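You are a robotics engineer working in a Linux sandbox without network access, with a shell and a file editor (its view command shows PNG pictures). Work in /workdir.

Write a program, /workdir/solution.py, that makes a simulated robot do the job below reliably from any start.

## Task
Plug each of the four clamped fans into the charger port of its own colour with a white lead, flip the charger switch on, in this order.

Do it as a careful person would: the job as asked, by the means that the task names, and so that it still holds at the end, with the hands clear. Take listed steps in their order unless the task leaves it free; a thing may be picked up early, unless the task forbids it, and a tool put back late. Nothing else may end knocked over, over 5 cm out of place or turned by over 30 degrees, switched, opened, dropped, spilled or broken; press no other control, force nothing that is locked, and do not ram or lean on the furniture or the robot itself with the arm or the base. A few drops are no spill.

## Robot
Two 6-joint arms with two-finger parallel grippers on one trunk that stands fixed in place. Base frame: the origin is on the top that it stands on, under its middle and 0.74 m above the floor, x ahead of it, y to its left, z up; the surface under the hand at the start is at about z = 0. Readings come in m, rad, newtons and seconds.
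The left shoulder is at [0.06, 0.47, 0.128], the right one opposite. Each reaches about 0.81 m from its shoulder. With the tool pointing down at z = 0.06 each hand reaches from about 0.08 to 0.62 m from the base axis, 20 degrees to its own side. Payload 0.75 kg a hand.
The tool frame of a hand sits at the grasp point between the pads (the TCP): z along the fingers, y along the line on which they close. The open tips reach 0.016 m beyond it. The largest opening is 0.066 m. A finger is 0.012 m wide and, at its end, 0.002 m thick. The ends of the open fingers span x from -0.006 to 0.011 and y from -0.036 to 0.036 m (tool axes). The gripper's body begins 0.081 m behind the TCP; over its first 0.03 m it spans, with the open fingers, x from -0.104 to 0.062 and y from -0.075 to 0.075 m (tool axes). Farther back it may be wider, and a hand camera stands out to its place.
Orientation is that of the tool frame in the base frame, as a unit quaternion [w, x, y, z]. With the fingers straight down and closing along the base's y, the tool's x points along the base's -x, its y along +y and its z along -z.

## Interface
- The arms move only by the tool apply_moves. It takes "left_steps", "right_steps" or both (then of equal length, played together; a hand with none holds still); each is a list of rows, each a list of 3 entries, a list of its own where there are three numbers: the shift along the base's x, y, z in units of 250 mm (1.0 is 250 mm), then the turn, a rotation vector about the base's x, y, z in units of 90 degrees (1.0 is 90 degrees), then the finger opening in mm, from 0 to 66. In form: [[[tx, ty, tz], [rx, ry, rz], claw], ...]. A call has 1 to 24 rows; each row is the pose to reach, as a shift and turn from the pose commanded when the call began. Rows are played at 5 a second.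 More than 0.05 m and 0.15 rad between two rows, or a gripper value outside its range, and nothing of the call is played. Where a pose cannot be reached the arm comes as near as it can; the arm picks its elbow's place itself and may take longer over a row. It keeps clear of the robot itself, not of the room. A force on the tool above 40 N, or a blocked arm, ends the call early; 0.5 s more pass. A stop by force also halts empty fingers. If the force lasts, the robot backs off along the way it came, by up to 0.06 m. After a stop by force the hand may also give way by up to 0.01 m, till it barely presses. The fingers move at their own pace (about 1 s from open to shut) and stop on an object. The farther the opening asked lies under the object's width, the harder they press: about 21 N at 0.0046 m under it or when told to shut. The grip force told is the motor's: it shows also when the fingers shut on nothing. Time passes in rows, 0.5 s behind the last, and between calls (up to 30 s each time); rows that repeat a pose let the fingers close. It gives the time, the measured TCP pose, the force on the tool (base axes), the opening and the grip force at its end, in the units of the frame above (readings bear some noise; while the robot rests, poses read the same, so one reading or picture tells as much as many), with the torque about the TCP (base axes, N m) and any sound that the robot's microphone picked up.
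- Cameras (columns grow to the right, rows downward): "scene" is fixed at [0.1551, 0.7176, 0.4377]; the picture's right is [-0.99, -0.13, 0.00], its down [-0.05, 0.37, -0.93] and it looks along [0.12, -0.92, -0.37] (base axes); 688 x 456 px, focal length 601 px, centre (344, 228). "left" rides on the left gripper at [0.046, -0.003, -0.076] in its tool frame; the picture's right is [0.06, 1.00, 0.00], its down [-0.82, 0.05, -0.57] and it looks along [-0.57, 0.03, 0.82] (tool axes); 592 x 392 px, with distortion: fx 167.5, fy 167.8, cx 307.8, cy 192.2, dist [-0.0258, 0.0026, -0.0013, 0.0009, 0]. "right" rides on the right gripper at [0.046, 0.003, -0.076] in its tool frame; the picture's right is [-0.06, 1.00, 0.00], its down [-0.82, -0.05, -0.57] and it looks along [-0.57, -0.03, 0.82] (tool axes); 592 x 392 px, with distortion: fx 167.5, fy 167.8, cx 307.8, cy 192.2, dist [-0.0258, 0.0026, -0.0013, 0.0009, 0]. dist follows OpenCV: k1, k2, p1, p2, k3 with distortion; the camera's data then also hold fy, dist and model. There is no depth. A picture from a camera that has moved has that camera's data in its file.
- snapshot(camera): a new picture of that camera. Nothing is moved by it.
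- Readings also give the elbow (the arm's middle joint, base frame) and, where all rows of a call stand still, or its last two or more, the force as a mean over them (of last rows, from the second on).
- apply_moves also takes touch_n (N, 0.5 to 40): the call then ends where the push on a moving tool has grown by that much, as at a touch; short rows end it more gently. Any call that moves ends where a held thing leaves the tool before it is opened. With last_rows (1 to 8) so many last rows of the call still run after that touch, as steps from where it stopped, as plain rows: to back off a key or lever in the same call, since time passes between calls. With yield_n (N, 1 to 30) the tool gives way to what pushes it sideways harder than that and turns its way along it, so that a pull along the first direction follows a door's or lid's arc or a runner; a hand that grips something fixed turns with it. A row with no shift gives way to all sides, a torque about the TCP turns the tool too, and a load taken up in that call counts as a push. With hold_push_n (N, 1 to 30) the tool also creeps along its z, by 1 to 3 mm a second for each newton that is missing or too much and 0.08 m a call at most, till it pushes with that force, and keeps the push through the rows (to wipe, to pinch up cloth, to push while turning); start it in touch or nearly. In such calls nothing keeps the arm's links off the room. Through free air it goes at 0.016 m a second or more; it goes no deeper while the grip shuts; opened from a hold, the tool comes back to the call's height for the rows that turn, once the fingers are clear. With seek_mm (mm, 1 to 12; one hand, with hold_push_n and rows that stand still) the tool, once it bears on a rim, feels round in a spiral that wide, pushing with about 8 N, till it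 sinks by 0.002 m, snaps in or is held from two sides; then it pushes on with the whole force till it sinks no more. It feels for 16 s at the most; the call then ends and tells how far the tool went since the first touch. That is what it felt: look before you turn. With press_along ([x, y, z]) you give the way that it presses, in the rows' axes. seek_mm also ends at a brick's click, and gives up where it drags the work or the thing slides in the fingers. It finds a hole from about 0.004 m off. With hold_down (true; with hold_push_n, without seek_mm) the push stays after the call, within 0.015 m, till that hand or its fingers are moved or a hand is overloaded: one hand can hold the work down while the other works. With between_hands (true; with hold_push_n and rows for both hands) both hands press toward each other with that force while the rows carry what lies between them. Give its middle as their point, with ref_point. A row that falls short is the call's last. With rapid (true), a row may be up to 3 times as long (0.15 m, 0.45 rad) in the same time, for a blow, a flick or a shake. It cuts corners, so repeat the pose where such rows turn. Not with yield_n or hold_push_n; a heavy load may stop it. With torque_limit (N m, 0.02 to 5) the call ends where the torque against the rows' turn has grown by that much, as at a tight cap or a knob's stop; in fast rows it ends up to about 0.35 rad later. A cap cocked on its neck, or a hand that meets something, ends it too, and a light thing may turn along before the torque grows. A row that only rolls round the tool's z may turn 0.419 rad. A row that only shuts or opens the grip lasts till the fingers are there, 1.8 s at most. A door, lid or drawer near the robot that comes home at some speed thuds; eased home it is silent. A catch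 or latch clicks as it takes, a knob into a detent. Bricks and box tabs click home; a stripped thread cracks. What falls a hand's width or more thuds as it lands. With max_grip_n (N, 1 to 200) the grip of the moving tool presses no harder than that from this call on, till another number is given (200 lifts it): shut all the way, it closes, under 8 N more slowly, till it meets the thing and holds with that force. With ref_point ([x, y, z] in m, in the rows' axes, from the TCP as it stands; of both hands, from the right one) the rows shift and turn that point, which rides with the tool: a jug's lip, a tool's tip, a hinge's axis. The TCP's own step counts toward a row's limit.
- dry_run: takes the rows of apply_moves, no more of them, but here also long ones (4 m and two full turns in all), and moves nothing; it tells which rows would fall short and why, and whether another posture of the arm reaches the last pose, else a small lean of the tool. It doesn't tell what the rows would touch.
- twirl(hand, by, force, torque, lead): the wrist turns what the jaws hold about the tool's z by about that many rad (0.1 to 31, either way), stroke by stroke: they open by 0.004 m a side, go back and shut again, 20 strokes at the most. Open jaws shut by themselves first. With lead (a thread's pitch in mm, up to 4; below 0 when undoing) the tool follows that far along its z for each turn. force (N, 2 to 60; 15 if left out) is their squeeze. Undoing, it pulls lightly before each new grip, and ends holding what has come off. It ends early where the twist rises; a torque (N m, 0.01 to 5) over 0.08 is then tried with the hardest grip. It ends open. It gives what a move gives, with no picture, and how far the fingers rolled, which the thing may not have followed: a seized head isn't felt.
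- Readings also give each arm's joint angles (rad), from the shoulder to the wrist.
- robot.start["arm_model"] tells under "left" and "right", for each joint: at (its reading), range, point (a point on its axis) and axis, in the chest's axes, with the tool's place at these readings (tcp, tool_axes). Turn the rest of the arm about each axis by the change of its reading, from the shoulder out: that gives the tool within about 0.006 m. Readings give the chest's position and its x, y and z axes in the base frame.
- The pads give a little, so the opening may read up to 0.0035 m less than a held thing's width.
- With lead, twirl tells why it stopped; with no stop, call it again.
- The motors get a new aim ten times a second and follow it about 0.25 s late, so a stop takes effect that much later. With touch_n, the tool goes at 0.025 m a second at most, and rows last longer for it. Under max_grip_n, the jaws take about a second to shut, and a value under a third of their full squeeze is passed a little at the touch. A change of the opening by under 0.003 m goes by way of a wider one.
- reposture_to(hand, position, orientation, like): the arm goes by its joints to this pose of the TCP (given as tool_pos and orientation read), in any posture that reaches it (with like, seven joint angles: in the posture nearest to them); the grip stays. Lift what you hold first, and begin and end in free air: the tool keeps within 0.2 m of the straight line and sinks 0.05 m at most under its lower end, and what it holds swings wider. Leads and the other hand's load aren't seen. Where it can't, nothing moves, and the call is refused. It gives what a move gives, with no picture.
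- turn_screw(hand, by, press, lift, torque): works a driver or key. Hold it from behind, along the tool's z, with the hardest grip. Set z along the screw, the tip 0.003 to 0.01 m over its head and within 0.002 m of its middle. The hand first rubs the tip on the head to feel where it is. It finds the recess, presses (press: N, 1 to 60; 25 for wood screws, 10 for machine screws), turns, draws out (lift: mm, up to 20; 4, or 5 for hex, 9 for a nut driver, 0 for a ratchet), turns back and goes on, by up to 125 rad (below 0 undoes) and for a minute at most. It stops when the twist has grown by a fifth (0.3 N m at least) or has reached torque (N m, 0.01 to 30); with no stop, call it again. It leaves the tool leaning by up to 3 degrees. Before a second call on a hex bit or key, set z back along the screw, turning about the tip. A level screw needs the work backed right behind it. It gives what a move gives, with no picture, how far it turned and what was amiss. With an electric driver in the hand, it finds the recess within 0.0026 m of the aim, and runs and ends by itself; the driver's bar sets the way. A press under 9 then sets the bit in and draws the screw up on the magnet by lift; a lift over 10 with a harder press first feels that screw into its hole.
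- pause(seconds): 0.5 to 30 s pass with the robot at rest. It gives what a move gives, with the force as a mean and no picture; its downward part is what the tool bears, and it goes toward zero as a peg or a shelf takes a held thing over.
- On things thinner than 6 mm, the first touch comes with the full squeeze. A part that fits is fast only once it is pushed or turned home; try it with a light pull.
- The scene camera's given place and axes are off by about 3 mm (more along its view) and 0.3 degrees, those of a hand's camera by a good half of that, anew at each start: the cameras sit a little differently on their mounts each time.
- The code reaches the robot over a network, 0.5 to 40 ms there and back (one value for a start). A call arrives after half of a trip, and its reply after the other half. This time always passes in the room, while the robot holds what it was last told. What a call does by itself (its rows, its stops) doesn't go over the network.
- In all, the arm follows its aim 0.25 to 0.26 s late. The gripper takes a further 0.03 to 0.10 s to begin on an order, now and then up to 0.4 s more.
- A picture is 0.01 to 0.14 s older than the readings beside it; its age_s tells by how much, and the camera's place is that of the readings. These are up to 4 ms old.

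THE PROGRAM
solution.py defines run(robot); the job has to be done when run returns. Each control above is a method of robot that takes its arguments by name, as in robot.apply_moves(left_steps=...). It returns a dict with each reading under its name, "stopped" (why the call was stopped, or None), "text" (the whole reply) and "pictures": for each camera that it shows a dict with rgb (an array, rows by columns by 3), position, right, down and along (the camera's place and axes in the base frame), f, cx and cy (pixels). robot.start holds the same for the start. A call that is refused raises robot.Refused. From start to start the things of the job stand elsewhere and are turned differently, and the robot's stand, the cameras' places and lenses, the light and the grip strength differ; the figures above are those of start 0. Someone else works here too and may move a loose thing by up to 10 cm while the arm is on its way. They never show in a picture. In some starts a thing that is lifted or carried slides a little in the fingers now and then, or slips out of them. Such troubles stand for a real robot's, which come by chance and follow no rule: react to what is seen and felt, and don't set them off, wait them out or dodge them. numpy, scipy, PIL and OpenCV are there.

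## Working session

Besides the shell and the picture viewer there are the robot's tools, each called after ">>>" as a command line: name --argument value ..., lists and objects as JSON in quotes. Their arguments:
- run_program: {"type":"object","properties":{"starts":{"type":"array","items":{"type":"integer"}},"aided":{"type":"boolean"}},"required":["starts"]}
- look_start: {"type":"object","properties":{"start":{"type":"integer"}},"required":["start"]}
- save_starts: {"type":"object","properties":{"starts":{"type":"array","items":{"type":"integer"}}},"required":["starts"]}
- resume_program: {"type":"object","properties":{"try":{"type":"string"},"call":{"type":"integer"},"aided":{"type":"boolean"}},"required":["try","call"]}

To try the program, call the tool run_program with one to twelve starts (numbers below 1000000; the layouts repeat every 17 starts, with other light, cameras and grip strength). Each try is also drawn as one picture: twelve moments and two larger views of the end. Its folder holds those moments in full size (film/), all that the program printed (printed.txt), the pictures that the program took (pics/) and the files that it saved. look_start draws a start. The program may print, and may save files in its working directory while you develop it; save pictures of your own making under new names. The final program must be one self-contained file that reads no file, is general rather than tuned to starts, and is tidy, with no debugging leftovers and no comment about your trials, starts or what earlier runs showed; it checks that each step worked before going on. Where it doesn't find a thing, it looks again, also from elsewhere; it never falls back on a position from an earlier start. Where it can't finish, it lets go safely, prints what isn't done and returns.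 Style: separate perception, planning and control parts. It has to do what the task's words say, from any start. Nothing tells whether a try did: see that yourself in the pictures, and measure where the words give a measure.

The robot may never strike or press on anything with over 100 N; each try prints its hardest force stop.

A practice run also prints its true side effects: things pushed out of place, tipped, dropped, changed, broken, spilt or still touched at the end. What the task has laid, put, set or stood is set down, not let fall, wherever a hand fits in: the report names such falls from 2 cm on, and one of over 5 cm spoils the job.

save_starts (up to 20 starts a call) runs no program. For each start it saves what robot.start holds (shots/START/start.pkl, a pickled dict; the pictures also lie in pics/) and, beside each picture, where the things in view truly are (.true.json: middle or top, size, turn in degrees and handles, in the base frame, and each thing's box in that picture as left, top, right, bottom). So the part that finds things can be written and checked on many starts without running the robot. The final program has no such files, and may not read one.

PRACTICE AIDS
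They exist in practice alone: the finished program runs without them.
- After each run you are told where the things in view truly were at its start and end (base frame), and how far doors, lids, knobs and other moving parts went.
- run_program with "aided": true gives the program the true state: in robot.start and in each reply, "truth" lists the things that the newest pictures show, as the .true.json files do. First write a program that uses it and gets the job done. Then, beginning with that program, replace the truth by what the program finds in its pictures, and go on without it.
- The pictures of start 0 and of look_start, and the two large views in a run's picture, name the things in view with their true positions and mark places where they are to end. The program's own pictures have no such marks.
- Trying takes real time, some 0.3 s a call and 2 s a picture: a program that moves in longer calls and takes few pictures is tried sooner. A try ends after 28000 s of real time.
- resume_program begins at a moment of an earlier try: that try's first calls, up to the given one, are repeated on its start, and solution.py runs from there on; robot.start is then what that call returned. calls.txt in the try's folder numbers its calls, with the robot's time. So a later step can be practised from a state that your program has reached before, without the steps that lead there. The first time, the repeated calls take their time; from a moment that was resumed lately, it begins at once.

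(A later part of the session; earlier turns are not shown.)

```bash
cd /workdir; cat src/30_map.py src/35_rig.py src/40_table.py
```

```text
# ======================================================================================
# Perception: where the fixed things stand, and where the hands truly are
# ======================================================================================

class Calibration:
    """A Kalman filter over the arms' errors and the places of the charger and the fans.

    An arm's error is an offset of its foot, of each joint and of its hand, and a small rest that
    changes with the posture.
    """

    FOOT, JOINTS, HAND, REST = (slice(6 * k, 6 * k + 6) for k in range(4))
    ARM_SPREAD = np.repeat([8 * MM, 0.012, 0.03, 0.045, 1.5 * MM, 0.01, 0.3 * MM, 0.0025], 3)
    THING_SPREAD = np.array([0.04, 0.04, 0.15])
    THINGS = ("charger", *COLOURS)

    def __init__(self, kinematics):
        self.kinematics = kinematics
        self.index = {side: np.arange(24) + 24 * k for k, side in enumerate(SIDES)}
        self.index.update({name: np.arange(3) + 48 + 3 * k for k, name in enumerate(self.THINGS)})
        self.state = np.zeros(48 + 3 * len(self.THINGS))
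        self.mean = self.state.copy()
        spread = np.r_[self.ARM_SPREAD, self.ARM_SPREAD, np.tile(self.THING_SPREAD, len(self.THINGS))]
        self.covariance = np.diag(spread ** 2)
        self.mounts, self.shapes, self.last_joints = {}, {}, {}
        self.confirmed = set()
        self.ports = None

    def remount(self, side, mount):
        """Take a better place of the camera on its hand; the camera itself stays where it is."""
        hand = self.index[side][self.HAND]
        self.state[hand] = self.mean[hand] = untwist(twist(self.state[hand]) @ self.mounts[side] @ inverse(mount))
        self.mounts[side] = mount

    def anchor(self):
        """Take the charger's place as exact, so that all that is measured later refers to it."""
        index = self.index["charger"]
        shared = self.covariance[:, index]
        self.covariance = self.covariance - shared @ np.linalg.solve(shared[index] + 1e-10 * np.eye(3), shared.T)

    def add(self, name, shape, place):
        """Begin, or begin anew, to follow a thing from a rough place."""
        index = self.index[name]
        self.shapes[name] = shape
        self.state[index] = self.mean[index] = place
        self.covariance[index, :] = self.covariance[:, index] = 0.0
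        self.covariance[index, index] = self.THING_SPREAD ** 2

    def thing(self, name):
        return on_table(*self.state[self.index[name]])

    def socket(self, colour, kind):
        """The mouth of the socket that takes this colour's plug of this kind; x points into it."""
        if kind is NARROW:
            return self.thing(colour) @ shift(z=FAN_SOCKET_HEIGHT * MM)
        return self.thing("charger") @ shift(y=PORT_PLACES[self.ports.index(colour)] * MM, z=PORT_HEIGHT * MM)

    def seat(self, colour, kind):
        """The pose of a plug that is home in that socket."""
        return self.socket(colour, kind) @ shift(x=-PLUG_HALF_LENGTH * MM)

    def _foot(self, side, errors):
        shoulder = shift(*self.kinematics[side].points[1])
        return shoulder @ twist(errors[self.FOOT]) @ inverse(shoulder)

    def _hand(self, side, joints, errors):
        return (self._foot(side, errors) @ self.kinematics[side].forward(joints + errors[self.JOINTS])
                @ twist(errors[self.HAND] + errors[self.REST]))

    def hand(self, side, joints):
        """Where the hand truly is at these joint readings."""
        return self._hand(side, joints, self.state[self.index[side]])

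    def joints(self, side, target, near):
        """The joint readings at which the hand truly has this pose, and whether there are any."""
        errors = self.state[self.index[side]]
        plain = inverse(self._foot(side, errors)) @ target @ inverse(twist(errors[self.HAND] + errors[self.REST]))
        joints, reached = self.kinematics[side].solve(plain, near + errors[self.JOINTS])
        return joints - errors[self.JOINTS], reached

    def _camera(self, picture):
        """Set the picture's pose from the state; give how each of the arm's errors moves it."""
        errors, mount = self.state[self.index[picture.side]], self.mounts[picture.side]
        picture.hand = self._hand(picture.side, picture.joints, errors)
        picture.pose = picture.hand @ mount
        return np.array([gap(self._hand(picture.side, picture.joints, errors + step) @ mount, picture.pose)
                         for step in 1e-4 * np.eye(24)]).T / 1e-4

    def place(self, picture):
        picture.hand = self.hand(picture.side, picture.joints)
        picture.pose = picture.hand @ self.mounts[picture.side]

    def _rows(self, picture, camera, name, matches):
        """The misses of a thing's matches and how they depend on the state."""
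        placed = self.thing(name)
        points = carry(placed, matches.points)
        slopes = picture.slopes(points, matches.normals)
        rows = np.zeros((len(points), len(self.state)))
        rows[:, self.index[picture.side]] = np.c_[-slopes, np.cross(slopes, points - picture.pose[:3, 3])] @ camera
        rows[:, self.index[name]] = np.c_[slopes[:, :2], np.cross(points - placed[:3, 3], slopes)[:, 2]]
        return picture.misses(matches, placed), rows

    def _age(self, picture):
        """Let the posture-bound rest fade by how far the arm has moved since its last picture."""
        moved = np.abs(picture.joints - self.last_joints.get(picture.side, picture.joints)).max()
        self.last_joints[picture.side] = picture.joints
        kept = 0.95 * np.exp(-moved / 0.4)
        rest = self.index[picture.side][self.REST]
        self.state[rest] *= kept
        self.mean[rest] *= kept
        self.covariance[rest, :] *= kept
        self.covariance[:, rest] *= kept
        self.covariance[rest, rest] += (1 - kept ** 2) * self.ARM_SPREAD[self.REST] ** 2

    def _settle(self, picture, groups, prior, steps):
        """Fit the state to groups of (thing, matches, reach). Give its information matrix."""
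        for _ in range(steps):
            camera = self._camera(picture)
            information, pull = prior.copy(), prior @ (self.mean - self.state)
            for name, matches, reach in groups:
                misses, rows = self._rows(picture, camera, name, matches)
                weighted = rows.T * edge_weights(misses, reach)
                information += weighted @ rows
                pull += weighted @ misses
            self.state = self.state + np.linalg.solve(information, pull)
        return information

    def learn(self, picture, reach, sightings=None):
        """Take in a picture and set its pose. Give whether enough of its edges agreed.

        `sightings` are rough matches that tell which thing is which before the edges are sought.
        """
        self._age(picture)
        before, prior = self.state.copy(), np.linalg.inv(self.covariance)
        rough = [(name, matches, 25.0) for name, matches in (sightings or {}).items()]
        if rough:
            self._settle(picture, rough, prior, 5)
        for now in narrowing(reach):
            self.place(picture)
            edges = [(name, picture.match(shape, self.thing(name), now), now) for name, shape in self.shapes.items()]
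            information = self._settle(picture, edges + rough, prior, 2)
        self.place(picture)
        good = {name: (np.abs(picture.misses(matches, self.thing(name))) < 0.8).sum() for name, matches, _ in edges}
        picture.surprise = (self.state - self.mean) @ prior @ (self.state - self.mean)
        picture.good = sum(good.values())
        if picture.good < max(25, 0.55 * sum(len(matches.points) for _, matches, _ in edges)) or picture.surprise > 120:
            self.state = before
            self.place(picture)
            return False
        self.mean, self.covariance = self.state.copy(), np.linalg.inv(information)
        self.confirmed |= {name for name, matches, _ in edges if good[name] > max(35, 0.35 * matches.tried)}
        return True


def camera_mount(pictures, nominal):
    """Where a camera truly sits on its hand, from the fingers' outline in its pictures."""
    found = []
    for picture in pictures:
        kept, picture.pose = picture.pose, nominal
        fit = fit_pose([picture], finger_shape(picture.opening), np.eye(4), [2 * MM] * 3 + [0.003] * 3, 10)
        picture.pose = kept
        if fit.count >= 60:
            found.append(untwist(fit.pose))
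    if not found:
        raise Trouble("the fingers don't show in the hand camera's pictures")
    return inverse(twist(np.median(found, axis=0))) @ nominal


# ======================================================================================
# Perception: finding the charger and the fans by their colours
# ======================================================================================

# A level rectangle of a thing (mm, its own frame) and a colour that it has or lacks.
Swatch = namedtuple("Swatch", "x y z half_x half_y colour has")


def swatches_of(name):
    if name == "charger":
        return ([Swatch(9, y, 60, 6, 12, COLOURED, True) for y in PORT_PLACES]
                + [Swatch(0, y, 36, 3, 33, COLOURED, True) for y in (-42, 42)]
                + [Swatch(33, 0, 60, 9, 81, WHITE, True), Swatch(0, 0, 6, 3, 81, WHITE, True),
                   Swatch(-12, 0, 6, 3, 81, GREEN, True), Swatch(12, 93, 60, 6, 3, COLOURED, False),
                   Swatch(12, -93, 60, 6, 3, COLOURED, False)])
    colour = COLOURS[name]
    return [Swatch(18, 0, 60, 15, 15, colour, True), Swatch(0, 0, 42, 3, 12, colour, True),
            Swatch(-9, 0, 36, 6, 15, colour, False), Swatch(24, 33, 60, 9, 6, colour, False),
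            Swatch(24, -33, 60, 9, 6, colour, False), Swatch(51, 0, 60, 3, 15, colour, False),
            Swatch(78, 0, 60, 9, 15, colour | BLACK, True), Swatch(24, 0, 6, 9, 36, BROWN | colour, True),
            Swatch(21, 0, 6, 6, 39, GREEN, False)]


def search_table(picture, names):
    """For each thing, how well its swatches fit (0 to 1) at their best place, and that place."""
    cell = 3
    xs, ys = np.arange(200, 750, cell), np.arange(-700, 700, cell)
    best = {name: (0.0, None) for name in names}
    for heading in np.radians([0, -8, 8, -18, 18]):
        turn = on_table(0, 0, heading)
        layers = {}
        for name in names:
            logs, swatches = 0.0, swatches_of(name)
            for x, y, z, half_x, half_y, colour, has in swatches:
                if z not in layers:
                    grid = np.stack(np.meshgrid(xs, ys, [z], indexing="ij"), -1)[:, :, 0]
                    layers[z] = picture.sample(picture.colours, carry(turn, grid * MM))
                size = half_y // cell * 2 + 1, half_x // cell * 2 + 1
                share = cv2.blur((layers[z] & colour > 0).astype(np.float32), size)
                logs = logs + np.roll(np.log(0.02 + (share if has else 1 - share)), (-x // cell, -y // cell), (0, 1))
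            score = cv2.GaussianBlur(np.exp(logs / len(swatches)), (0, 0), 0.7) - 0.05 * abs(heading)
            i, j = np.unravel_index(score.argmax(), score.shape)
            if score[i, j] > best[name][0]:
                best[name] = score[i, j], np.r_[carry(turn, (xs[i] * MM, ys[j] * MM, 0))[:2], heading]
    return best


def port_colours(picture, place):
    """The ports' colours, in the order of PORT_PLACES."""
    patch = np.stack(np.meshgrid(np.arange(3, 16), np.arange(-12, 13), [CHARGER_HEIGHT]), -1)[:, :, 0]
    seen = [picture.sample(picture.colours, carry(on_table(*place), (patch + (0, y, 0)) * MM)) for y in PORT_PLACES]
    return max(permutations(COLOURS),
               key=lambda order: sum((names & COLOURS[name] > 0).sum() for names, name in zip(seen, order)))


def read_switch(picture, charger):
    """The place of the charger's red rocker and whether it is on, that is, down at its far end.

    None if it doesn't show.
    """
    xs, ys = np.arange(25, CHARGER_DEPTH), np.arange(-CHARGER_HALF_WIDTH, CHARGER_HALF_WIDTH)
    grid = np.stack(np.meshgrid(xs, ys, [ROCKER_HEIGHT]), -1)[:, :, 0] * MM
    red = picture.sample(picture.colours, carry(charger, grid)) & RED > 0
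    if red.sum() < 2.5 * np.prod(ROCKER_HALF):
        return None
    bezel, far_end = switch_shape()
    expected = charger @ shift(*np.median(grid[red], axis=0)[:2])
    fit = fit_pose([picture], [bezel], expected, (3 * MM, 2 * MM, 0.1 * MM, 0.001, 0.001, 0.01), 5.0)
    matches = picture.match([far_end], fit.pose, 7.0, spacing=1.0)
    if fit.share < 0.3 or len(matches.points) < 4:
        return None
    raised = np.median(picture.misses(matches, fit.pose)) * picture.pixel_size(fit.pose[:3, 3])
    note(" switch", round(fit.share, 2), (inverse(charger) @ fit.pose)[:3, 3].round(4), len(matches.points), round(raised * 1000, 2))
    return fit.pose, raised < 0


def sighting(picture, place, points):
    """Rough matches that pin some points of a thing to where they show at this place."""
    points = np.repeat(np.array(points) * MM, 2, axis=0)
    normals = np.tile(np.eye(2), (len(points) // 2, 1))
    return Matches(points, picture.project(carry(on_table(*place), points)), normals, len(points))


def spot_rig(picture, calibration):
    """Find the charger and the fans in a picture; add new ones to the calibration."""
    found = search_table(picture, calibration.THINGS)
    score, place = found.pop("charger")
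    sightings = {}
    if score > 0.72:
        if "charger" not in calibration.shapes:
            calibration.ports = port_colours(picture, place)
            calibration.add("charger", charger_shape(calibration.ports), place)
        sightings["charger"] = sighting(picture, place, [(10, y, CHARGER_HEIGHT) for y in PORT_PLACES] * 3)
    if "charger" not in calibration.shapes:
        return sightings
    charger = calibration.thing("charger")
    for name, (score, place) in found.items():
        if score > 0.85 and abs(carry(inverse(charger), (*place[:2], 0))[1]) > CHARGER_HALF_WIDTH * MM:
            if name not in calibration.confirmed:
                calibration.add(name, fan_shape(name), (*place[:2], heading_of(charger)))
            sightings[name] = sighting(picture, place, [(15, 0, FAN_HANDLE_TOP)] * 4)
    return sightings


# ======================================================================================
# Perception: the leads on the table
# ======================================================================================

def unhidden(picture, points):
    """Whether points show in a hand camera's picture, behind the fingers or between them."""
    eye = carry(inverse(picture.hand), picture.pose[:3, 3])
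    rays = carry(inverse(picture.hand), points) - eye
    at_tips = eye + rays * (FINGER_TIP_REAR[2] * MM - eye[2]) / np.maximum(rays[..., 2:], 1e-6)
    between = (np.abs(at_tips[..., 1]) < picture.opening / 2 - 2 * MM) & (at_tips[..., 0] > -0.12)
    return picture.inside(points, 2) & (between | (at_tips[..., 0] > 9 * MM))


class TableMap:
    """The table seen from above, each cell taken from the picture that shows it best."""

    CELL, HEIGHT = 1.25 * MM, 4 * MM

    def __init__(self, pictures, low, high):
        self.pictures, self.low = pictures, np.array(low)
        xs, ys = (np.arange(a, b, self.CELL) for a, b in zip(low, high))
        self.points = np.stack(np.meshgrid(xs, ys, [self.HEIGHT], indexing="ij"), -1)[:, :, 0]
        coarseness = np.array([self.coarseness(picture, self.points) for picture in pictures])
        self.source, self.seen = coarseness.argmin(0), coarseness.min(0) < 1.0
        pale = np.zeros(self.seen.shape, np.float32)
        for k, picture in enumerate(pictures):
            pale = np.where(self.source == k, picture.sample(picture.pale, self.points, cv2.INTER_LINEAR), pale)
        self.pale = pale * self.seen

    @staticmethod
    def coarseness(picture, points):
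        rays = picture.pose[:3, 3] - points
        distance = np.linalg.norm(rays, axis=-1)
        return np.where(unhidden(picture, points), picture.depth(points) * (distance / rays[..., 2]) ** 1.5, 9.0)

    def at(self, points, unseen=0.0):
        """The paleness at points given by x and y."""
        cells = np.moveaxis((points[..., :2] - self.low) / self.CELL, -1, 0)
        layer = np.where(self.seen, self.pale, unseen)
        return ndimage.map_coordinates(layer, cells, order=1, cval=unseen)

    def best_pictures(self, point, count):
        ranked = sorted(self.pictures, key=lambda picture: self.coarseness(picture, point))
        return [picture for picture in ranked[:count] if self.coarseness(picture, point) < 1.0]

    def lumps(self):
        """Places of white things that are too thick to be cable."""
        disc = cv2.getStructuringElement(cv2.MORPH_ELLIPSE, (7, 7))
        thick = cv2.GaussianBlur(cv2.morphologyEx(self.pale, cv2.MORPH_OPEN, disc), (0, 0), 4.0)
        peaks = (thick == cv2.dilate(thick, np.ones((9, 9)))) & (thick > 0.42)
        return [self.points[i, j] for i, j in np.argwhere(peaks)]


@dataclass(eq=False)
class Plug:
    kind: PlugKind
    pose: np.ndarray
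    quality: float

    @property
    def at(self):
        return self.pose[:3, 3]

    @property
    def tail(self):
        return carry(self.pose, (-(PLUG_HALF_LENGTH + SLEEVE_LENGTH) * MM, 0, 0))


def plug_stencil():
    """Points (plug's frame) and weights: white on the body and the cable, dark round them."""
    points, weights = [], []
    for xs, ys, weight in ((np.arange(-11, 12, 2), (-5, -2, 2, 5), 2.0), (np.arange(-33, -14, 2), (0,), 0.7),
                           (np.arange(-12, 13, 3), (-13, 13), -0.8), (np.arange(-26, -17, 2), (-7, 7), -0.6),
                           ((15, 17), (-3, 0, 3), 0.3), ((26, 29, 32), (-3, 0, 3), -0.5)):
        cells = [(x * MM, y * MM, 0) for x in xs for y in ys]
        points += cells
        weights += [weight / len(cells)] * len(cells)
    return np.array(points), np.array(weights) / 3.0


LYING = np.array([4 * MM, 4 * MM, 0.7 * MM, 0.05, 0.03, 0.15])


def level(placed, kind):
    """The pose of a plug that lies flat on the table at this place."""
    return on_table(placed[0, 3], placed[1, 3], heading_of(placed), kind.half_height * MM)


def fit_lying_plug(picture, kind, placed, slack):
    """Fit a plug that lies on the table, within about `slack` of where it is expected."""
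    flat = level(placed, kind)
    reach = np.clip(slack / picture.pixel_size(flat[:3, 3]), 2.5, 9.0)
    fits = [fit_pose([picture], lying_shape(kind), flat, LYING, reach, flat @ shift(x=along * slack))
            for along in (0.0, -0.8, 0.8)]
    return best_fit(fits)


def find_plugs(table, keep):
    """The loose plugs on a table map; `keep` says at which places one can lie."""
    stencil, weights = plug_stencil()
    headings = np.radians(np.arange(0, 360, 7.5))
    turned = np.array([carry(on_table(0, 0, heading), stencil) for heading in headings])
    nearby = np.array([(x * MM, y * MM, 0) for x in range(-8, 9, 2) for y in range(-8, 9, 2)])
    plugs = []
    for lump in filter(keep, table.lumps()):
        scores = table.at(lump + nearby[:, None, None] + turned[None], 0.3) @ weights
        first = scores.max(0).argmax()
        if scores.max() < 0.55:
            continue
        pictures, options = table.best_pictures(lump, 2), []
        for way, kind in product((first, (first + len(headings) // 2) % len(headings)), (WIDE, NARROW)):
            place = lump + nearby[scores[:, way].argmax()]
            fits = [fit_lying_plug(pictures[0], kind, on_table(*place[:2], headings[way]), 3.5 * MM)]
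            fits += [fit_pose([other], lying_shape(kind), fits[0].pose, LYING / 3, 3.0) for other in pictures[1:]]
            share = np.average([fit.share for fit in fits], weights=(2, 1)[:len(fits)])
            options.append(Plug(kind, fits[0].pose, 0.6 * share + 0.4 * scores[:, way].max()))
        plugs.append(max(options, key=lambda plug: plug.quality))
    kept = []
    for plug in sorted(plugs, key=lambda plug: -plug.quality):
        if plug.quality > 0.6 and all(np.linalg.norm(plug.at - other.at) > 12 * MM for other in kept):
            kept.append(plug)
    return kept


def trace_cable(table, start, ends):
    """Follow the cable from a plug. For each of the other plugs: the cost of the best way to it
    that is about as long as a cable, and that way's points."""
    step, width = 4 * MM, 900
    bends = np.radians([-21, -14, -8, -3, 0, 3, 8, 14, 21])
    places, headings = start.tail[None, :2], np.array([heading_of(start.pose) + np.pi])
    costs, last_bends, trails = np.zeros(1), np.zeros(1), places[:, None]
    best = [(np.inf, None)] * len(ends)
    for count in range(1, int(1.15 * CABLE_LENGTH * MM / step)):
        parents = np.repeat(np.arange(len(costs)), len(bends))
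        bend = np.tile(bends, len(costs))
        headings = headings[parents] + bend
        way = np.c_[np.cos(headings), np.sin(headings)]
        places = places[parents] + step * way
        dark = 1 - (table.at(places, 0.45) + table.at(places - step / 2 * way, 0.45)) / 2
        costs = costs[parents] + dark ** 2 + 1.5 * bend ** 2 + 1.5 * (bend - last_bends[parents]) ** 2
        cells = np.c_[np.round(places / (2 * MM)), np.round(wrap(headings) / 0.12)].astype(int) @ (1000003, 1009, 1)
        order = np.argsort(costs)
        chosen = order[np.sort(np.unique(cells[order], return_index=True)[1])][:width]
        places, headings, costs, last_bends = places[chosen], headings[chosen], costs[chosen], bend[chosen]
        trails = np.concatenate([trails[parents[chosen]], places[:, None]], axis=1)
        for k, end in enumerate(ends):
            total = (costs + (np.linalg.norm(places - end.tail[:2], axis=1) / (3 * MM)) ** 2
                     + (wrap(headings - heading_of(end.pose)) / 0.4) ** 2
                     + ((count * step / MM - CABLE_LENGTH) / 8) ** 2)
            if total.min() < best[k][0]:
                best[k] = total.min(), trails[total.argmin()]
    return best


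def occupancy(pictures, points):
    """From 0 to 1: whether points are white in all of the pictures that show them."""
    flat = points.reshape(1, -1, 3)
    views = np.array([np.where(unhidden(picture, flat), picture.sample(picture.pale, flat, cv2.INTER_LINEAR), 2.0)
                      for picture in pictures]).min(0)
    return np.where(views > 1.5, 0.0, views).reshape(points.shape[:-1])


@dataclass(eq=False)
class Lead:
    """What is known of a lead: where each end was last seen, its loose plugs as the newest
    look showed them, and the ends that are in the sockets of its colour."""

    places: dict
    plugs: dict
    seated: set
    colour: str = None
    failures: int = 0

    def loose(self):
        return [kind for kind in KINDS if kind not in self.seated]


def share_out(leads, plugs, table):
    """Tell which plug belongs to which lead, by the cables and by where the plugs were before."""
    narrow, wide = ([plug for plug in plugs if plug.kind is kind] for kind in KINDS)
    joined = {(start, end): cost for start in narrow if wide
              for end, (cost, _) in zip(wide, trace_cable(table, start, wide))}

    def cost_of(lead, ends):
        cost = 0.0 if lead.seated else min(joined.get((ends[NARROW], ends[WIDE]), np.inf), 40.0)
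        for kind in lead.loose():
            if ends[kind] is None:
                cost += 12.0
            elif kind in lead.places:
                moved = np.linalg.norm(ends[kind].at - lead.places[kind])
                cost += 6.0 * min(moved / 0.02, 1.0) + 20.0 * moved
                cost += 100.0 * any(np.linalg.norm(ends[kind].at - lead.places[other]) > (CABLE_LENGTH + 35) * MM
                                    for other in lead.seated)
        return cost

    def ways(kind, found):
        takers = [lead for lead in leads if kind in lead.loose()]
        padded = found + [None] * max(len(takers) - len(found), 1)
        return [dict(zip(takers, chosen)) for chosen in dict.fromkeys(permutations(padded, len(takers)))]

    best = min(product(ways(NARROW, narrow), ways(WIDE, wide)), key=lambda choice: sum(
        cost_of(lead, {kind: given.get(lead) for kind, given in zip(KINDS, choice)}) for lead in leads))
    for lead in leads:
        lead.plugs = {kind: given[lead] for kind, given in zip(KINDS, best) if given.get(lead)}
        lead.places.update({kind: plug.at for kind, plug in lead.plugs.items()})
```

```bash
cd /workdir; cat src/60_eyes.py src/65_plan.py; cat dev/build.py dev/hook.py dev/lg.sh dev/pics.py
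```

```text
# ======================================================================================
# Perception: the hand cameras
# ======================================================================================

class Eyes:
    """Takes the hand cameras' pictures and keeps the calibration up to date with them."""

    def __init__(self, robot, calibration):
        self.robot, self.calibration = robot, calibration
        self.gains, self.nominal = {}, {}
        for side in SIDES:
            data = robot.start["pictures"][side]
            self.gains[side] = white_balance(data["rgb"])
            tool = calibration.kinematics[side].forward(read_joints(robot.start, side, calibration.kinematics[side]))
            self.nominal[side] = inverse(tool) @ Picture(data, self.gains[side]).read_pose
            calibration.mounts[side] = self.nominal[side]

    def take(self, arm):
        picture = Picture(self.robot.snapshot(camera=arm.side)["pictures"][arm.side], self.gains[arm.side])
        picture.side, picture.opening = arm.side, arm.width
        picture.joints = arm.kinematics.solve(picture.read_pose @ inverse(self.nominal[arm.side]), arm.joints)[0]
        arm.joints = picture.joints
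        self.calibration.place(picture)
        return picture

    def look(self, arm, reach=4.0):
        picture = self.take(arm)
        picture.agreed = self.calibration.learn(picture, reach)
        return picture

    def search(self, arm):
        """A picture in which the charger and the fans are first sought by their colours."""
        picture = self.take(arm)
        picture.sightings = spot_rig(picture, self.calibration)
        picture.agreed = self.calibration.learn(picture, 9.0, picture.sightings) if picture.sightings else 0
        return picture

    def measure_mount(self, side, pictures):
        self.calibration.remount(side, camera_mount(pictures, self.nominal[side]))

    def read_table(self, pictures, leads):
        """Make a map of the table and find the leads' loose plugs on it."""
        charger = self.calibration.thing("charger")
        table = TableMap(pictures, charger[:2, 3] - (0.38, 0.48), charger[:2, 3] + (0.03, 0.46))
        seats = [self.calibration.seat(lead.colour, kind) for lead in leads for kind in lead.seated]

        def loose_at(place):
            picture = table.best_pictures(place, 1)[0]
            return carry(inverse(charger), place)[0] < -8 * MM and all(
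                np.linalg.norm(picture.on_plane(picture.project(place), seat[2, 3])[0] - seat[:3, 3]) > 9 * MM for seat in seats)

        share_out(leads, find_plugs(table, loose_at), table)
        return table

    def held_plug(self, arm, kind, held):
        """The held plug's pose in the hand, from a new picture and from how it sat before."""
        picture = self.look(arm)
        shape, expected = bladeless_shape(kind), picture.hand @ held
        fit = fit_pose([picture], shape, expected, (2 * MM, 0.3 * MM, 0.4 * MM, 0.01, 0.08, 0.012), 3.0)
        broad = fit_pose([picture], shape, expected, (4 * MM, 0.3 * MM, 4 * MM, 0.01, 0.2, 0.012), 3.0)
        note(" held", round(fit.share, 2), (untwist(inverse(expected) @ fit.pose) * 1000)[[0, 2, 4]].round(1), picture.good, "broad", round(broad.share, 2), (untwist(inverse(expected) @ broad.pose) * 1000)[[0, 2, 4]].round(1))
        if fit.share < 0.7:
            spread = (5 * MM, 0.5 * MM, 1.5 * MM, 0.02, 0.25, 0.03)
            slid = best_fit(fit_pose([picture], shape, expected, spread, 4.0, expected @ twist((along * MM, 0, 0, 0, pitch, 0)))
                            for along, pitch in product((-8, -4, 0, 4, 8), (-0.25, 0.0, 0.25)))
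            note(" slid", round(slid.share, 2), (untwist(inverse(expected) @ slid.pose) * 1000).round(1))
            fit = slid if slid.share > fit.share + 0.1 else fit
        if fit.share < 0.45:
            raise Trouble(f"the {kind.name} plug doesn't show between the fingers as it should")
        return inverse(picture.hand) @ fit.pose

    def shows_seated(self, pictures, colour, kind):
        """Whether the nearest of these pictures shows a plug that is home in its socket."""
        seat = self.calibration.seat(colour, kind)
        pictures = [picture for picture in pictures if unhidden(picture, seat[:3, 3])]
        if not pictures:
            return False
        picture = min(pictures, key=lambda picture: np.linalg.norm(picture.pose[:3, 3] - seat[:3, 3]))
        fit = fit_pose([picture], bladeless_shape(kind), seat, (4 * MM, 1 * MM, 0.5 * MM, 0.03, 0.04, 0.08), 3.5)
        note(" seat", colour, kind.name, round(fit.share, 2), (untwist(inverse(seat) @ fit.pose) * 1000).round(1))
        return fit.share > 0.5 and (inverse(seat) @ fit.pose)[0, 3] > -2.5 * MM


# ======================================================================================
# Planning
# ======================================================================================

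OUTWARD = {"left": 1, "right": -1}
FINGER_END = np.array([2.9, 0.0, 16.85]) * MM
HOVER = 55 * MM
CARRY_HEIGHT = 53 * MM

# How a plug is taken: by which hand, its lean, where along the body the fingers close (mm),
# how far their tips stay over the table (mm), and how far each stands off before closing (mm).
Grip = namedtuple("Grip", "side lean along clear room")

# The next thing to do: take this end of a lead to its socket, or else to a place on the table.
Step = namedtuple("Step", "lead kind colour grip place")


def hold_of(kind, grip):
    """The hand's pose in the frame of the plug that it holds."""
    leaned = hand_pose((0, 0, 0), 0.0, grip.lean)
    lowest = min(carry(leaned, np.array([FINGER_TIP_REAR, FINGER_TIP_FRONT]) * MM)[:, 2])
    return shift(grip.along * MM - carry(leaned, FINGER_END)[0], 0, (grip.clear - kind.half_height) * MM - lowest) @ leaned


def hand_points(opening):
    """Points on the outline of the fingers and of the gripper's body, in the tool frame."""
    half = opening / 2
    levels = [(17, -2, 8, half + 2), (-25, -17, 17, half + 20), (-81, -40, 30, half + 45), (-82, -104, 62, 75),
              (-111, -104, 62, 75)]
    corners = np.array([[(x, side * y, z) for x in np.linspace(front, rear, 3) for side in (-1, -0.4, 0.4, 1)]
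                        for z, front, rear, y in levels])
    return np.linspace(corners[:-1], corners[1:], 8).reshape(-1, 3) * MM


class Planner:
    """Chooses views, grips and the order of the work."""

    LEANS = np.radians([12, 20, 4, 28, 35])

    def __init__(self, calibration, leads):
        self.calibration, self.leads = calibration, leads
        self.rest = {side: hand_pose((0.2, 0.36 * sign, 0.28)) for side, sign in OUTWARD.items()}
        self.rest_joints = {side: calibration.kinematics[side].solve(self.rest[side], calibration.kinematics[side].zero)[0]
                            for side in SIDES}

    def strain(self, side, *hands):
        """How awkward these hand poses are for an arm: 0 if easy, infinite if out of reach."""
        joints, worst = self.rest_joints[side], 0.0
        limits = self.calibration.kinematics[side].limits
        for hand in hands:
            joints, reached = self.calibration.joints(side, hand, joints)
            margin = np.minimum(joints - limits[:, 0], limits[:, 1] - joints).min()
            if not reached or margin < 0.1 or joints[2] < 0.5 or joints[4] < 0.2:
                return np.inf
            worst = max(worst, 3 * (0.9 - joints[2]), 4 * (0.45 - joints[4]))
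        return worst

    def view(self, hands, sides=SIDES):
        """The first of these hand poses that an arm reaches well, and that arm."""
        for hand in hands:
            strains = {side: self.strain(side, hand) for side in sides}
            side = min(sides, key=lambda side: (strains[side], np.linalg.norm(hand[:3, 3] - self.rest[side][:3, 3])))
            if np.isfinite(strains[side]):
                return side, hand
        return None

    @staticmethod
    def first_views(side):
        """Views of the far part of the table, for a hand that has not seen the charger yet."""
        return [hand_pose((x, OUTWARD[side] * y, z), 0.0, np.radians(35))
                for x, y, z in ((0.32, 0.15, 0.22), (0.27, 0.05, 0.26), (0.3, 0.3, 0.25), (0.38, 0.2, 0.25))]

    def rig_views(self, offsets, sides):
        """Views of the sockets, each hand's so far to its own side of the charger's middle."""
        charger = self.calibration.thing("charger")
        views = (self.view((charger @ hand_pose((-0.09, OUTWARD[side] * (y + aside), 0.15), 0.0, np.radians(35))
                            for aside in (0.0, 0.04, 0.08, 0.12)), (side,)) for y, side in product(offsets, sides))
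        return [view for view in views if view]

    def close_views(self, place):
        """Views of a place on the charger or a fan from close by, first from straight behind it."""
        views = (self.view(place @ on_table(0, 0, heading) @ hand_pose((-0.02, 0, 0.06), 0.0, lean)
                           for lean in (0.45, 0.6, 0.75)) for heading in (0.0, 0.5, -0.5))
        return [view for view in views if view]

    def pressing(self, place, corner):
        """An arm and the pose in which a corner of its fingertips touches a place from above."""
        hands = (hand_pose((0, 0, 0), heading, lean) for lean, heading in product((0.45, 0.6), (0.0, 0.5, -0.5)))
        found = self.view(place @ shift(*-carry(hand, corner)) @ hand for hand in hands)
        if found is None:
            raise Trouble("neither arm reaches the switch")
        return found

    def table_views(self, around=None, aside=0.0):
        """Views from above of the table before the charger; only near some places, if given."""
        charger, views = self.calibration.thing("charger"), []
        for column, y in enumerate(np.array([-0.26, 0.0, 0.26]) + aside):
            if around is None or any(abs(carry(inverse(charger), place)[1] - y) < 0.2 for place in around):
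                for x in (-0.065, -0.225)[::1 if column % 2 else -1]:
                    views.append(self.view(charger @ hand_pose((x - back, y, z), 0.0, lean) for z, back, lean in (
                        (0.2, 0.0, 0.0), (0.19, 0.0, 0.1), (0.17, 0.01, 0.15), (0.15, 0.03, 0.25))))
        return [view for view in views if view]

    def blocks(self):
        """What the hand has to keep out of: (pose, low corner, high corner), sizes in mm."""
        blocks = [(self.calibration.thing("charger"), (0, -CHARGER_HALF_WIDTH, -9), (100, CHARGER_HALF_WIDTH, 67))]
        for colour in COLOURS:
            blocks += [(self.calibration.thing(colour), (0, -FAN_HALF_WIDTH, -9), (45, FAN_HALF_WIDTH, FAN_HANDLE_TOP)),
                       (self.calibration.thing(colour), (12, -PLATE_HALF_WIDTH, -9), (45, PLATE_HALF_WIDTH, 6)),
                       (self.calibration.thing(colour), (40, -PLATE_HALF_WIDTH, -9), (200, PLATE_HALF_WIDTH, 85))]
        for lead in self.leads:
            blocks += [(self.calibration.socket(lead.colour, kind), (-35, -kind.half_width, -60), (0, kind.half_width, 5))
                       for kind in lead.seated]
        return blocks

    def collides(self, points, margin=2.0):
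        for placed, low, high in self.blocks():
            local = carry(inverse(placed), points) / MM
            if ((local > np.array(low) - margin) & (local < np.array(high) + margin)).all(-1).any():
                return True
        return False

    @staticmethod
    def clutter(plug, grip, pictures):
        """From 0 to 1: how surely a fingertip would come down on a cable or on another plug."""
        xs = grip.along + np.arange(-6, 6.1, 3)
        ys = plug.kind.half_width + np.arange(2.2, grip.room + 3, 1.5)
        zs = np.r_[[2.0] if grip.clear < 4 else [], np.arange(8.0, 52.0, 3.0)]
        grid = np.stack(np.meshgrid(xs, np.r_[-ys, ys], zs, indexing="ij"), -1) * MM
        taken = occupancy(pictures, carry(on_table(*plug.at[:2], heading_of(plug.pose)), grid))
        return float(np.sort(taken.max(2).ravel())[-3:].mean())

    def grips(self, plug, pictures, goals=(), sides=SIDES):
        """(cost, grip) for the ways of taking a plug on to these plug poses, best first."""
        lying, found = level(plug.pose, plug.kind), []
        places = {}
        for along, clear, room in product((-3, -7, 1), (1.3, 4.4), (4.5, 3.0)):
            clutter = self.clutter(plug, Grip(None, 0, along, clear, room), pictures)
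            places[along, clear, room] = (8 * max(clutter - 0.25, 0) + 0.1 * abs(along + 3) + 0.8 * (clear > 4)
                                          + 0.3 * (room < 4))
        for side, lean in product(sides, self.LEANS):
            hold = hold_of(plug.kind, Grip(side, lean, -3, 1.3, 4.5))
            strain = self.strain(side, shift(z=HOVER) @ lying @ hold, lying @ hold, *(goal @ hold for goal in goals))
            for place in sorted(places, key=places.get) if np.isfinite(strain) else ():
                grip = Grip(side, lean, *place)
                outline = hand_points(2 * (plug.kind.half_width + grip.room))
                if not self.collides(carry(lying @ hold_of(plug.kind, grip), outline)):
                    found.append((places[place] + strain + 1.5 * abs(lean - self.LEANS[0]), grip))
                    break
        return sorted(found, key=lambda option: option[0])

    def way(self, start, goal, kind):
        """Poses through which a held plug goes to a goal, clear of the sockets and their cables."""
        charger = self.calibration.thing("charger")
        start, goal = inverse(charger) @ start, inverse(charger) @ goal
        back = min(-0.03 - carry(start, plug_tip(kind))[0], 0.0)
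        stops = [shift(z=0.004) @ start, shift(back, 0, 0.008) @ start, shift(back, 0, CARRY_HEIGHT - start[2, 3]) @ start]
        over = shift(z=CARRY_HEIGHT - goal[2, 3]) @ goal
        if abs(goal[1, 3] - start[1, 3]) > 0.04:
            stops += [shift(x=min(-0.085 - end[0, 3], 0.0)) @ end for end in (stops[-1], over)]
        return [charger @ stop for stop in (*stops, over, goal)]

    def way_in(self, colour, kind):
        seat = self.calibration.seat(colour, kind)
        return shift(z=CARRY_HEIGHT - seat[2, 3]) @ seat @ shift(x=-0.04), seat @ shift(x=0.008)

    def free_places(self, lead, kind, table):
        """(cost, pose) for places on the table where this end of a lead could be laid, best first."""
        charger, found = self.calibration.thing("charger"), []
        patch = np.array([(x, y, 0) for x in range(-24, 25, 3) for y in range(-20, 21, 3)]) * MM
        other = lead.places[WIDE if kind is NARROW else NARROW]
        for x, y, heading in product(np.arange(-0.2, -0.06, 0.02), np.arange(-0.3, 0.31, 0.02), np.radians([-30, 0, 30])):
            placed = charger @ on_table(x, y, heading, kind.half_height * MM)
            behind = carry(placed, (-0.06, 0, 0))
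            if np.linalg.norm(behind - other) < (CABLE_LENGTH - 90) * MM:
                clutter = table.at(carry(placed, patch), 0.3).mean()
                found.append((30 * clutter + 6 * np.linalg.norm(placed[:3, 3] - lead.places[kind]) + 0.3 * abs(heading), placed))
        return sorted(found, key=lambda option: option[0])

    def hand_over(self, lead, kind, colour, table):
        """A grip and a place, to lay a plug where the arm that serves its socket can take it."""
        plug, best = lead.plugs[kind], (np.inf, None, None)
        holds = [(side, hold_of(kind, Grip(side, lean, -3, 1.3, 4.5))) for side, lean in product(SIDES, self.LEANS[:3])]
        holds = [(side, hold) for side, hold in holds
                 if np.isfinite(self.strain(side, *(goal @ hold for goal in self.way_in(colour, kind))))]
        takers = {grip.side for _, grip in self.grips(plug, table.pictures)}
        for cost, place in self.free_places(lead, kind, table):
            if cost > best[0]:
                break
            onward = min((self.strain(side, shift(z=HOVER) @ place @ hold) for side, hold in holds), default=np.inf)
            if cost + 2 * onward < best[0]:
                for more, grip in self.grips(plug, table.pictures, (shift(z=HOVER) @ place, place), takers)[:1]:
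                    best = min(best, (cost + 2 * onward + more, grip, place), key=lambda option: option[0])
        return best

    def colours(self):
        """A colour for each lead: the loose leads, from right to left, get the free fans in that order."""
        across = inverse(self.calibration.thing("charger"))
        loose = [lead for lead in self.leads if not lead.seated and lead.places]
        loose.sort(key=lambda lead: carry(across, list(lead.places.values()))[:, 1].mean())
        given = {lead: lead.colour for lead in self.leads if lead.seated}
        free = sorted(set(COLOURS) - set(given.values()), key=lambda colour: (across @ self.calibration.thing(colour))[1, 3])
        return {**given, **dict(zip(loose, free))}

    def hindrance(self, colour, kinds, plug):
        """How much plugs in these sockets of a colour, and their cable, would cover a loose plug."""
        cost = 0.0
        for kind in kinds:
            x, y, _ = carry(inverse(self.calibration.socket(colour, kind)), plug.at)
            cost += np.clip((0.04 - abs(y)) / 0.015, 0, 1) * np.interp(x, (-0.09, -0.06, -0.045), (0, 1, 4))
        if len(kinds) == 2:
            ends = np.array([self.calibration.socket(colour, kind) @ (-0.033, 0, 0, 1) for kind in KINDS])[:, :3]
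            half = (ends[0] - ends[1]) / 2
            depth = np.sqrt(max(2 * (0.95 * CABLE_LENGTH * MM / np.pi) ** 2 - half @ half, 1e-4))
            angles = np.linspace(0, np.pi, 40)[:, None]
            loop = ends.mean(0) + np.cos(angles) * half - np.sin(angles) * depth * self.calibration.thing(colour)[:3, 0]
            cost += 1.5 * np.clip(1.4 - np.linalg.norm((loop - plug.at)[:, :2], axis=1).min() / 0.025, 0, 1)
            cost += 0.4 * (cv2.pointPolygonTest(loop[:, :2].astype(np.float32), tuple(plug.at[:2]), False) > 0)
        return cost

    def order_costs(self, colours):
        """For each lead, the least hindrance to the others if it is done first."""
        leads = [lead for lead in colours if lead.loose()]
        covers = {(first, later): sum(self.hindrance(colours[first], KINDS, plug) for plug in later.plugs.values())
                  for first, later in permutations(leads, 2)}
        costs = {}
        for order in permutations(leads):
            cost = sum(covers[first, later] for k, first in enumerate(order) for later in order[k + 1:])
            costs[order[0]] = min(cost, costs.get(order[0], np.inf))
        return costs

    def next_step(self, table):
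        colours, options = self.colours(), []
        for lead, cost in self.order_costs(colours).items():
            cost += 1.5 * lead.failures - 6.0 * len(lead.seated) + 5.0 * (len(lead.plugs) < len(lead.loose()))
            for kind, plug in lead.plugs.items():
                own = sum(self.hindrance(colours[lead], (kind,), other) for other in lead.plugs.values() if other is not plug)
                first = cost + own + 0.7 * (kind is WIDE)
                direct = self.grips(plug, table.pictures, self.way_in(colours[lead], kind))
                options += [(first + more, Step(lead, kind, colours[lead], grip, None)) for more, grip in direct[:1]]
                if not direct:
                    options.append((first + 2.5, Step(lead, kind, colours[lead], None, None)))
        for _, step in sorted(options, key=lambda option: option[0]):
            if step.grip is None:
                _, grip, place = self.hand_over(step.lead, step.kind, step.colour, table)
                step = step._replace(grip=grip, place=place)
            if step.grip is not None:
                return step
        return None
"""build.py [final | EXPERIMENT.py]: concatenate src/*.py into solution.py"""
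import sys,glob
def source(): return ''.join(open(f).read() for f in sorted(glob.glob('/workdir/src/*.py')))
if __name__=='__main__':
    text=source(); arg=sys.argv[1] if len(sys.argv)>1 else None
    if arg!='final':
        if arg: text+='\n\n'+open(arg).read()
        text+='\n\n'+open('/workdir/dev/hook.py').read()
    open('/workdir/solution.py','w').write(text); compile(text,'solution.py','exec'); print('built',len(text.splitlines()),'lines')
# ---- development hook: records every call
import pickle as _pickle, traceback as _tb, time as _time
np.set_printoptions(suppress=True, linewidth=200)
class _Recorder:
    def __init__(s, robot):
        s._r = robot; s.start = robot.start; s.Refused = robot.Refused; s.calls = []; s.last = robot.start
        s._f = open('rec.pkl', 'wb'); s._dump('start', {}, robot.start); s.n = 0
    def _dump(s, name, kw, reply):
        r = dict(reply)
        if r.get('pictures'):
            r['pictures'] = {k: dict(v, rgb=cv2.imencode('.png', v['rgb'], [cv2.IMWRITE_PNG_COMPRESSION, 1])[1]) for k, v in r['pictures'].items()}
        _pickle.dump((name, kw, r), s._f); s._f.flush()
    def __getattr__(s, name):
        f = getattr(s._r, name)
        def call(**kw):
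            s.n += 1
            try: reply = f(**kw)
            except s.Refused as e:
                s._dump(name, kw, {'refused': str(e)}); raise
            s._dump(name, kw, reply); s.last = reply
            return reply
        return call
_log = open('log.txt', 'w', buffering=1); _rec = [None]
def note(*w): _print(_rec[0].n if _rec[0] else '', *w, file=_log)
_print = print
def print(*w): note('PRINT', *w); _print(*w)
_inner = run
def run(robot):
    t = _time.time(); r = _rec[0] = _Recorder(robot)
    try: _inner(r)
    except Exception: print(_tb.format_exc()[-1500:])
    print('calls', r.n, 'real s', round(_time.time() - t), 'cpu', round(_time.process_time()))
#!/bin/bash
# lg.sh RUN [from] [to]: compact log
sed -e 's/np.float64//g' -e "s/Grip(side=//; s/lean=(\([0-9.]\{4\}\)[0-9]*)/\1/; s/along=//; s/clear=//; s/room=//" -e "s/[][()',]//g" /workdir/runs/$1/log.txt | awk -v a=${2:-0} -v b=${3:-99999} '$1+0>=a && $1+0<=b' | awk '{ if ($2=="push") {printf "%s", (p? " |":$1" push") " "$4"/"$5 ($6=="True"?" SNAP":""); p=1} else { if(p) print ""; p=0; print } } END{print ""}' | tr -s ' ' | cut -c1-${W:-230}
"""pics.py RUN "[call numbers or None]" cols scale [crop]: montage of recorded pictures -> view/a.png"""
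import sys; sys.path.insert(0,'/workdir/dev')
from rec import *
from mont import mont
R=load(sys.argv[1]); idx=eval(sys.argv[2]); cols=int(sys.argv[3]); sc=float(sys.argv[4]); crop=eval(sys.argv[5]) if len(sys.argv)>5 else None
allp=[i for i,c in enumerate(R) if c[0]=='snapshot']
if idx is None: idx=allp
elif isinstance(idx,slice): idx=allp[idx]
ims=[]
for i in idx:
    im=list(thaw(R[i][2])['pictures'].values())[0]['rgb'][:,:,::-1].copy()
    if crop: im=im[crop[1]:crop[3],crop[0]:crop[2]].copy()
    im=cv2.resize(im,None,fx=sc,fy=sc,interpolation=cv2.INTER_CUBIC if sc>1 else cv2.INTER_AREA)
    cv2.putText(im,f'{i}',(5,18),0,0.6,(0,255,255),2); ims.append(im)
mont(ims,cols,'/workdir/view/a.png'); print(idx)
```

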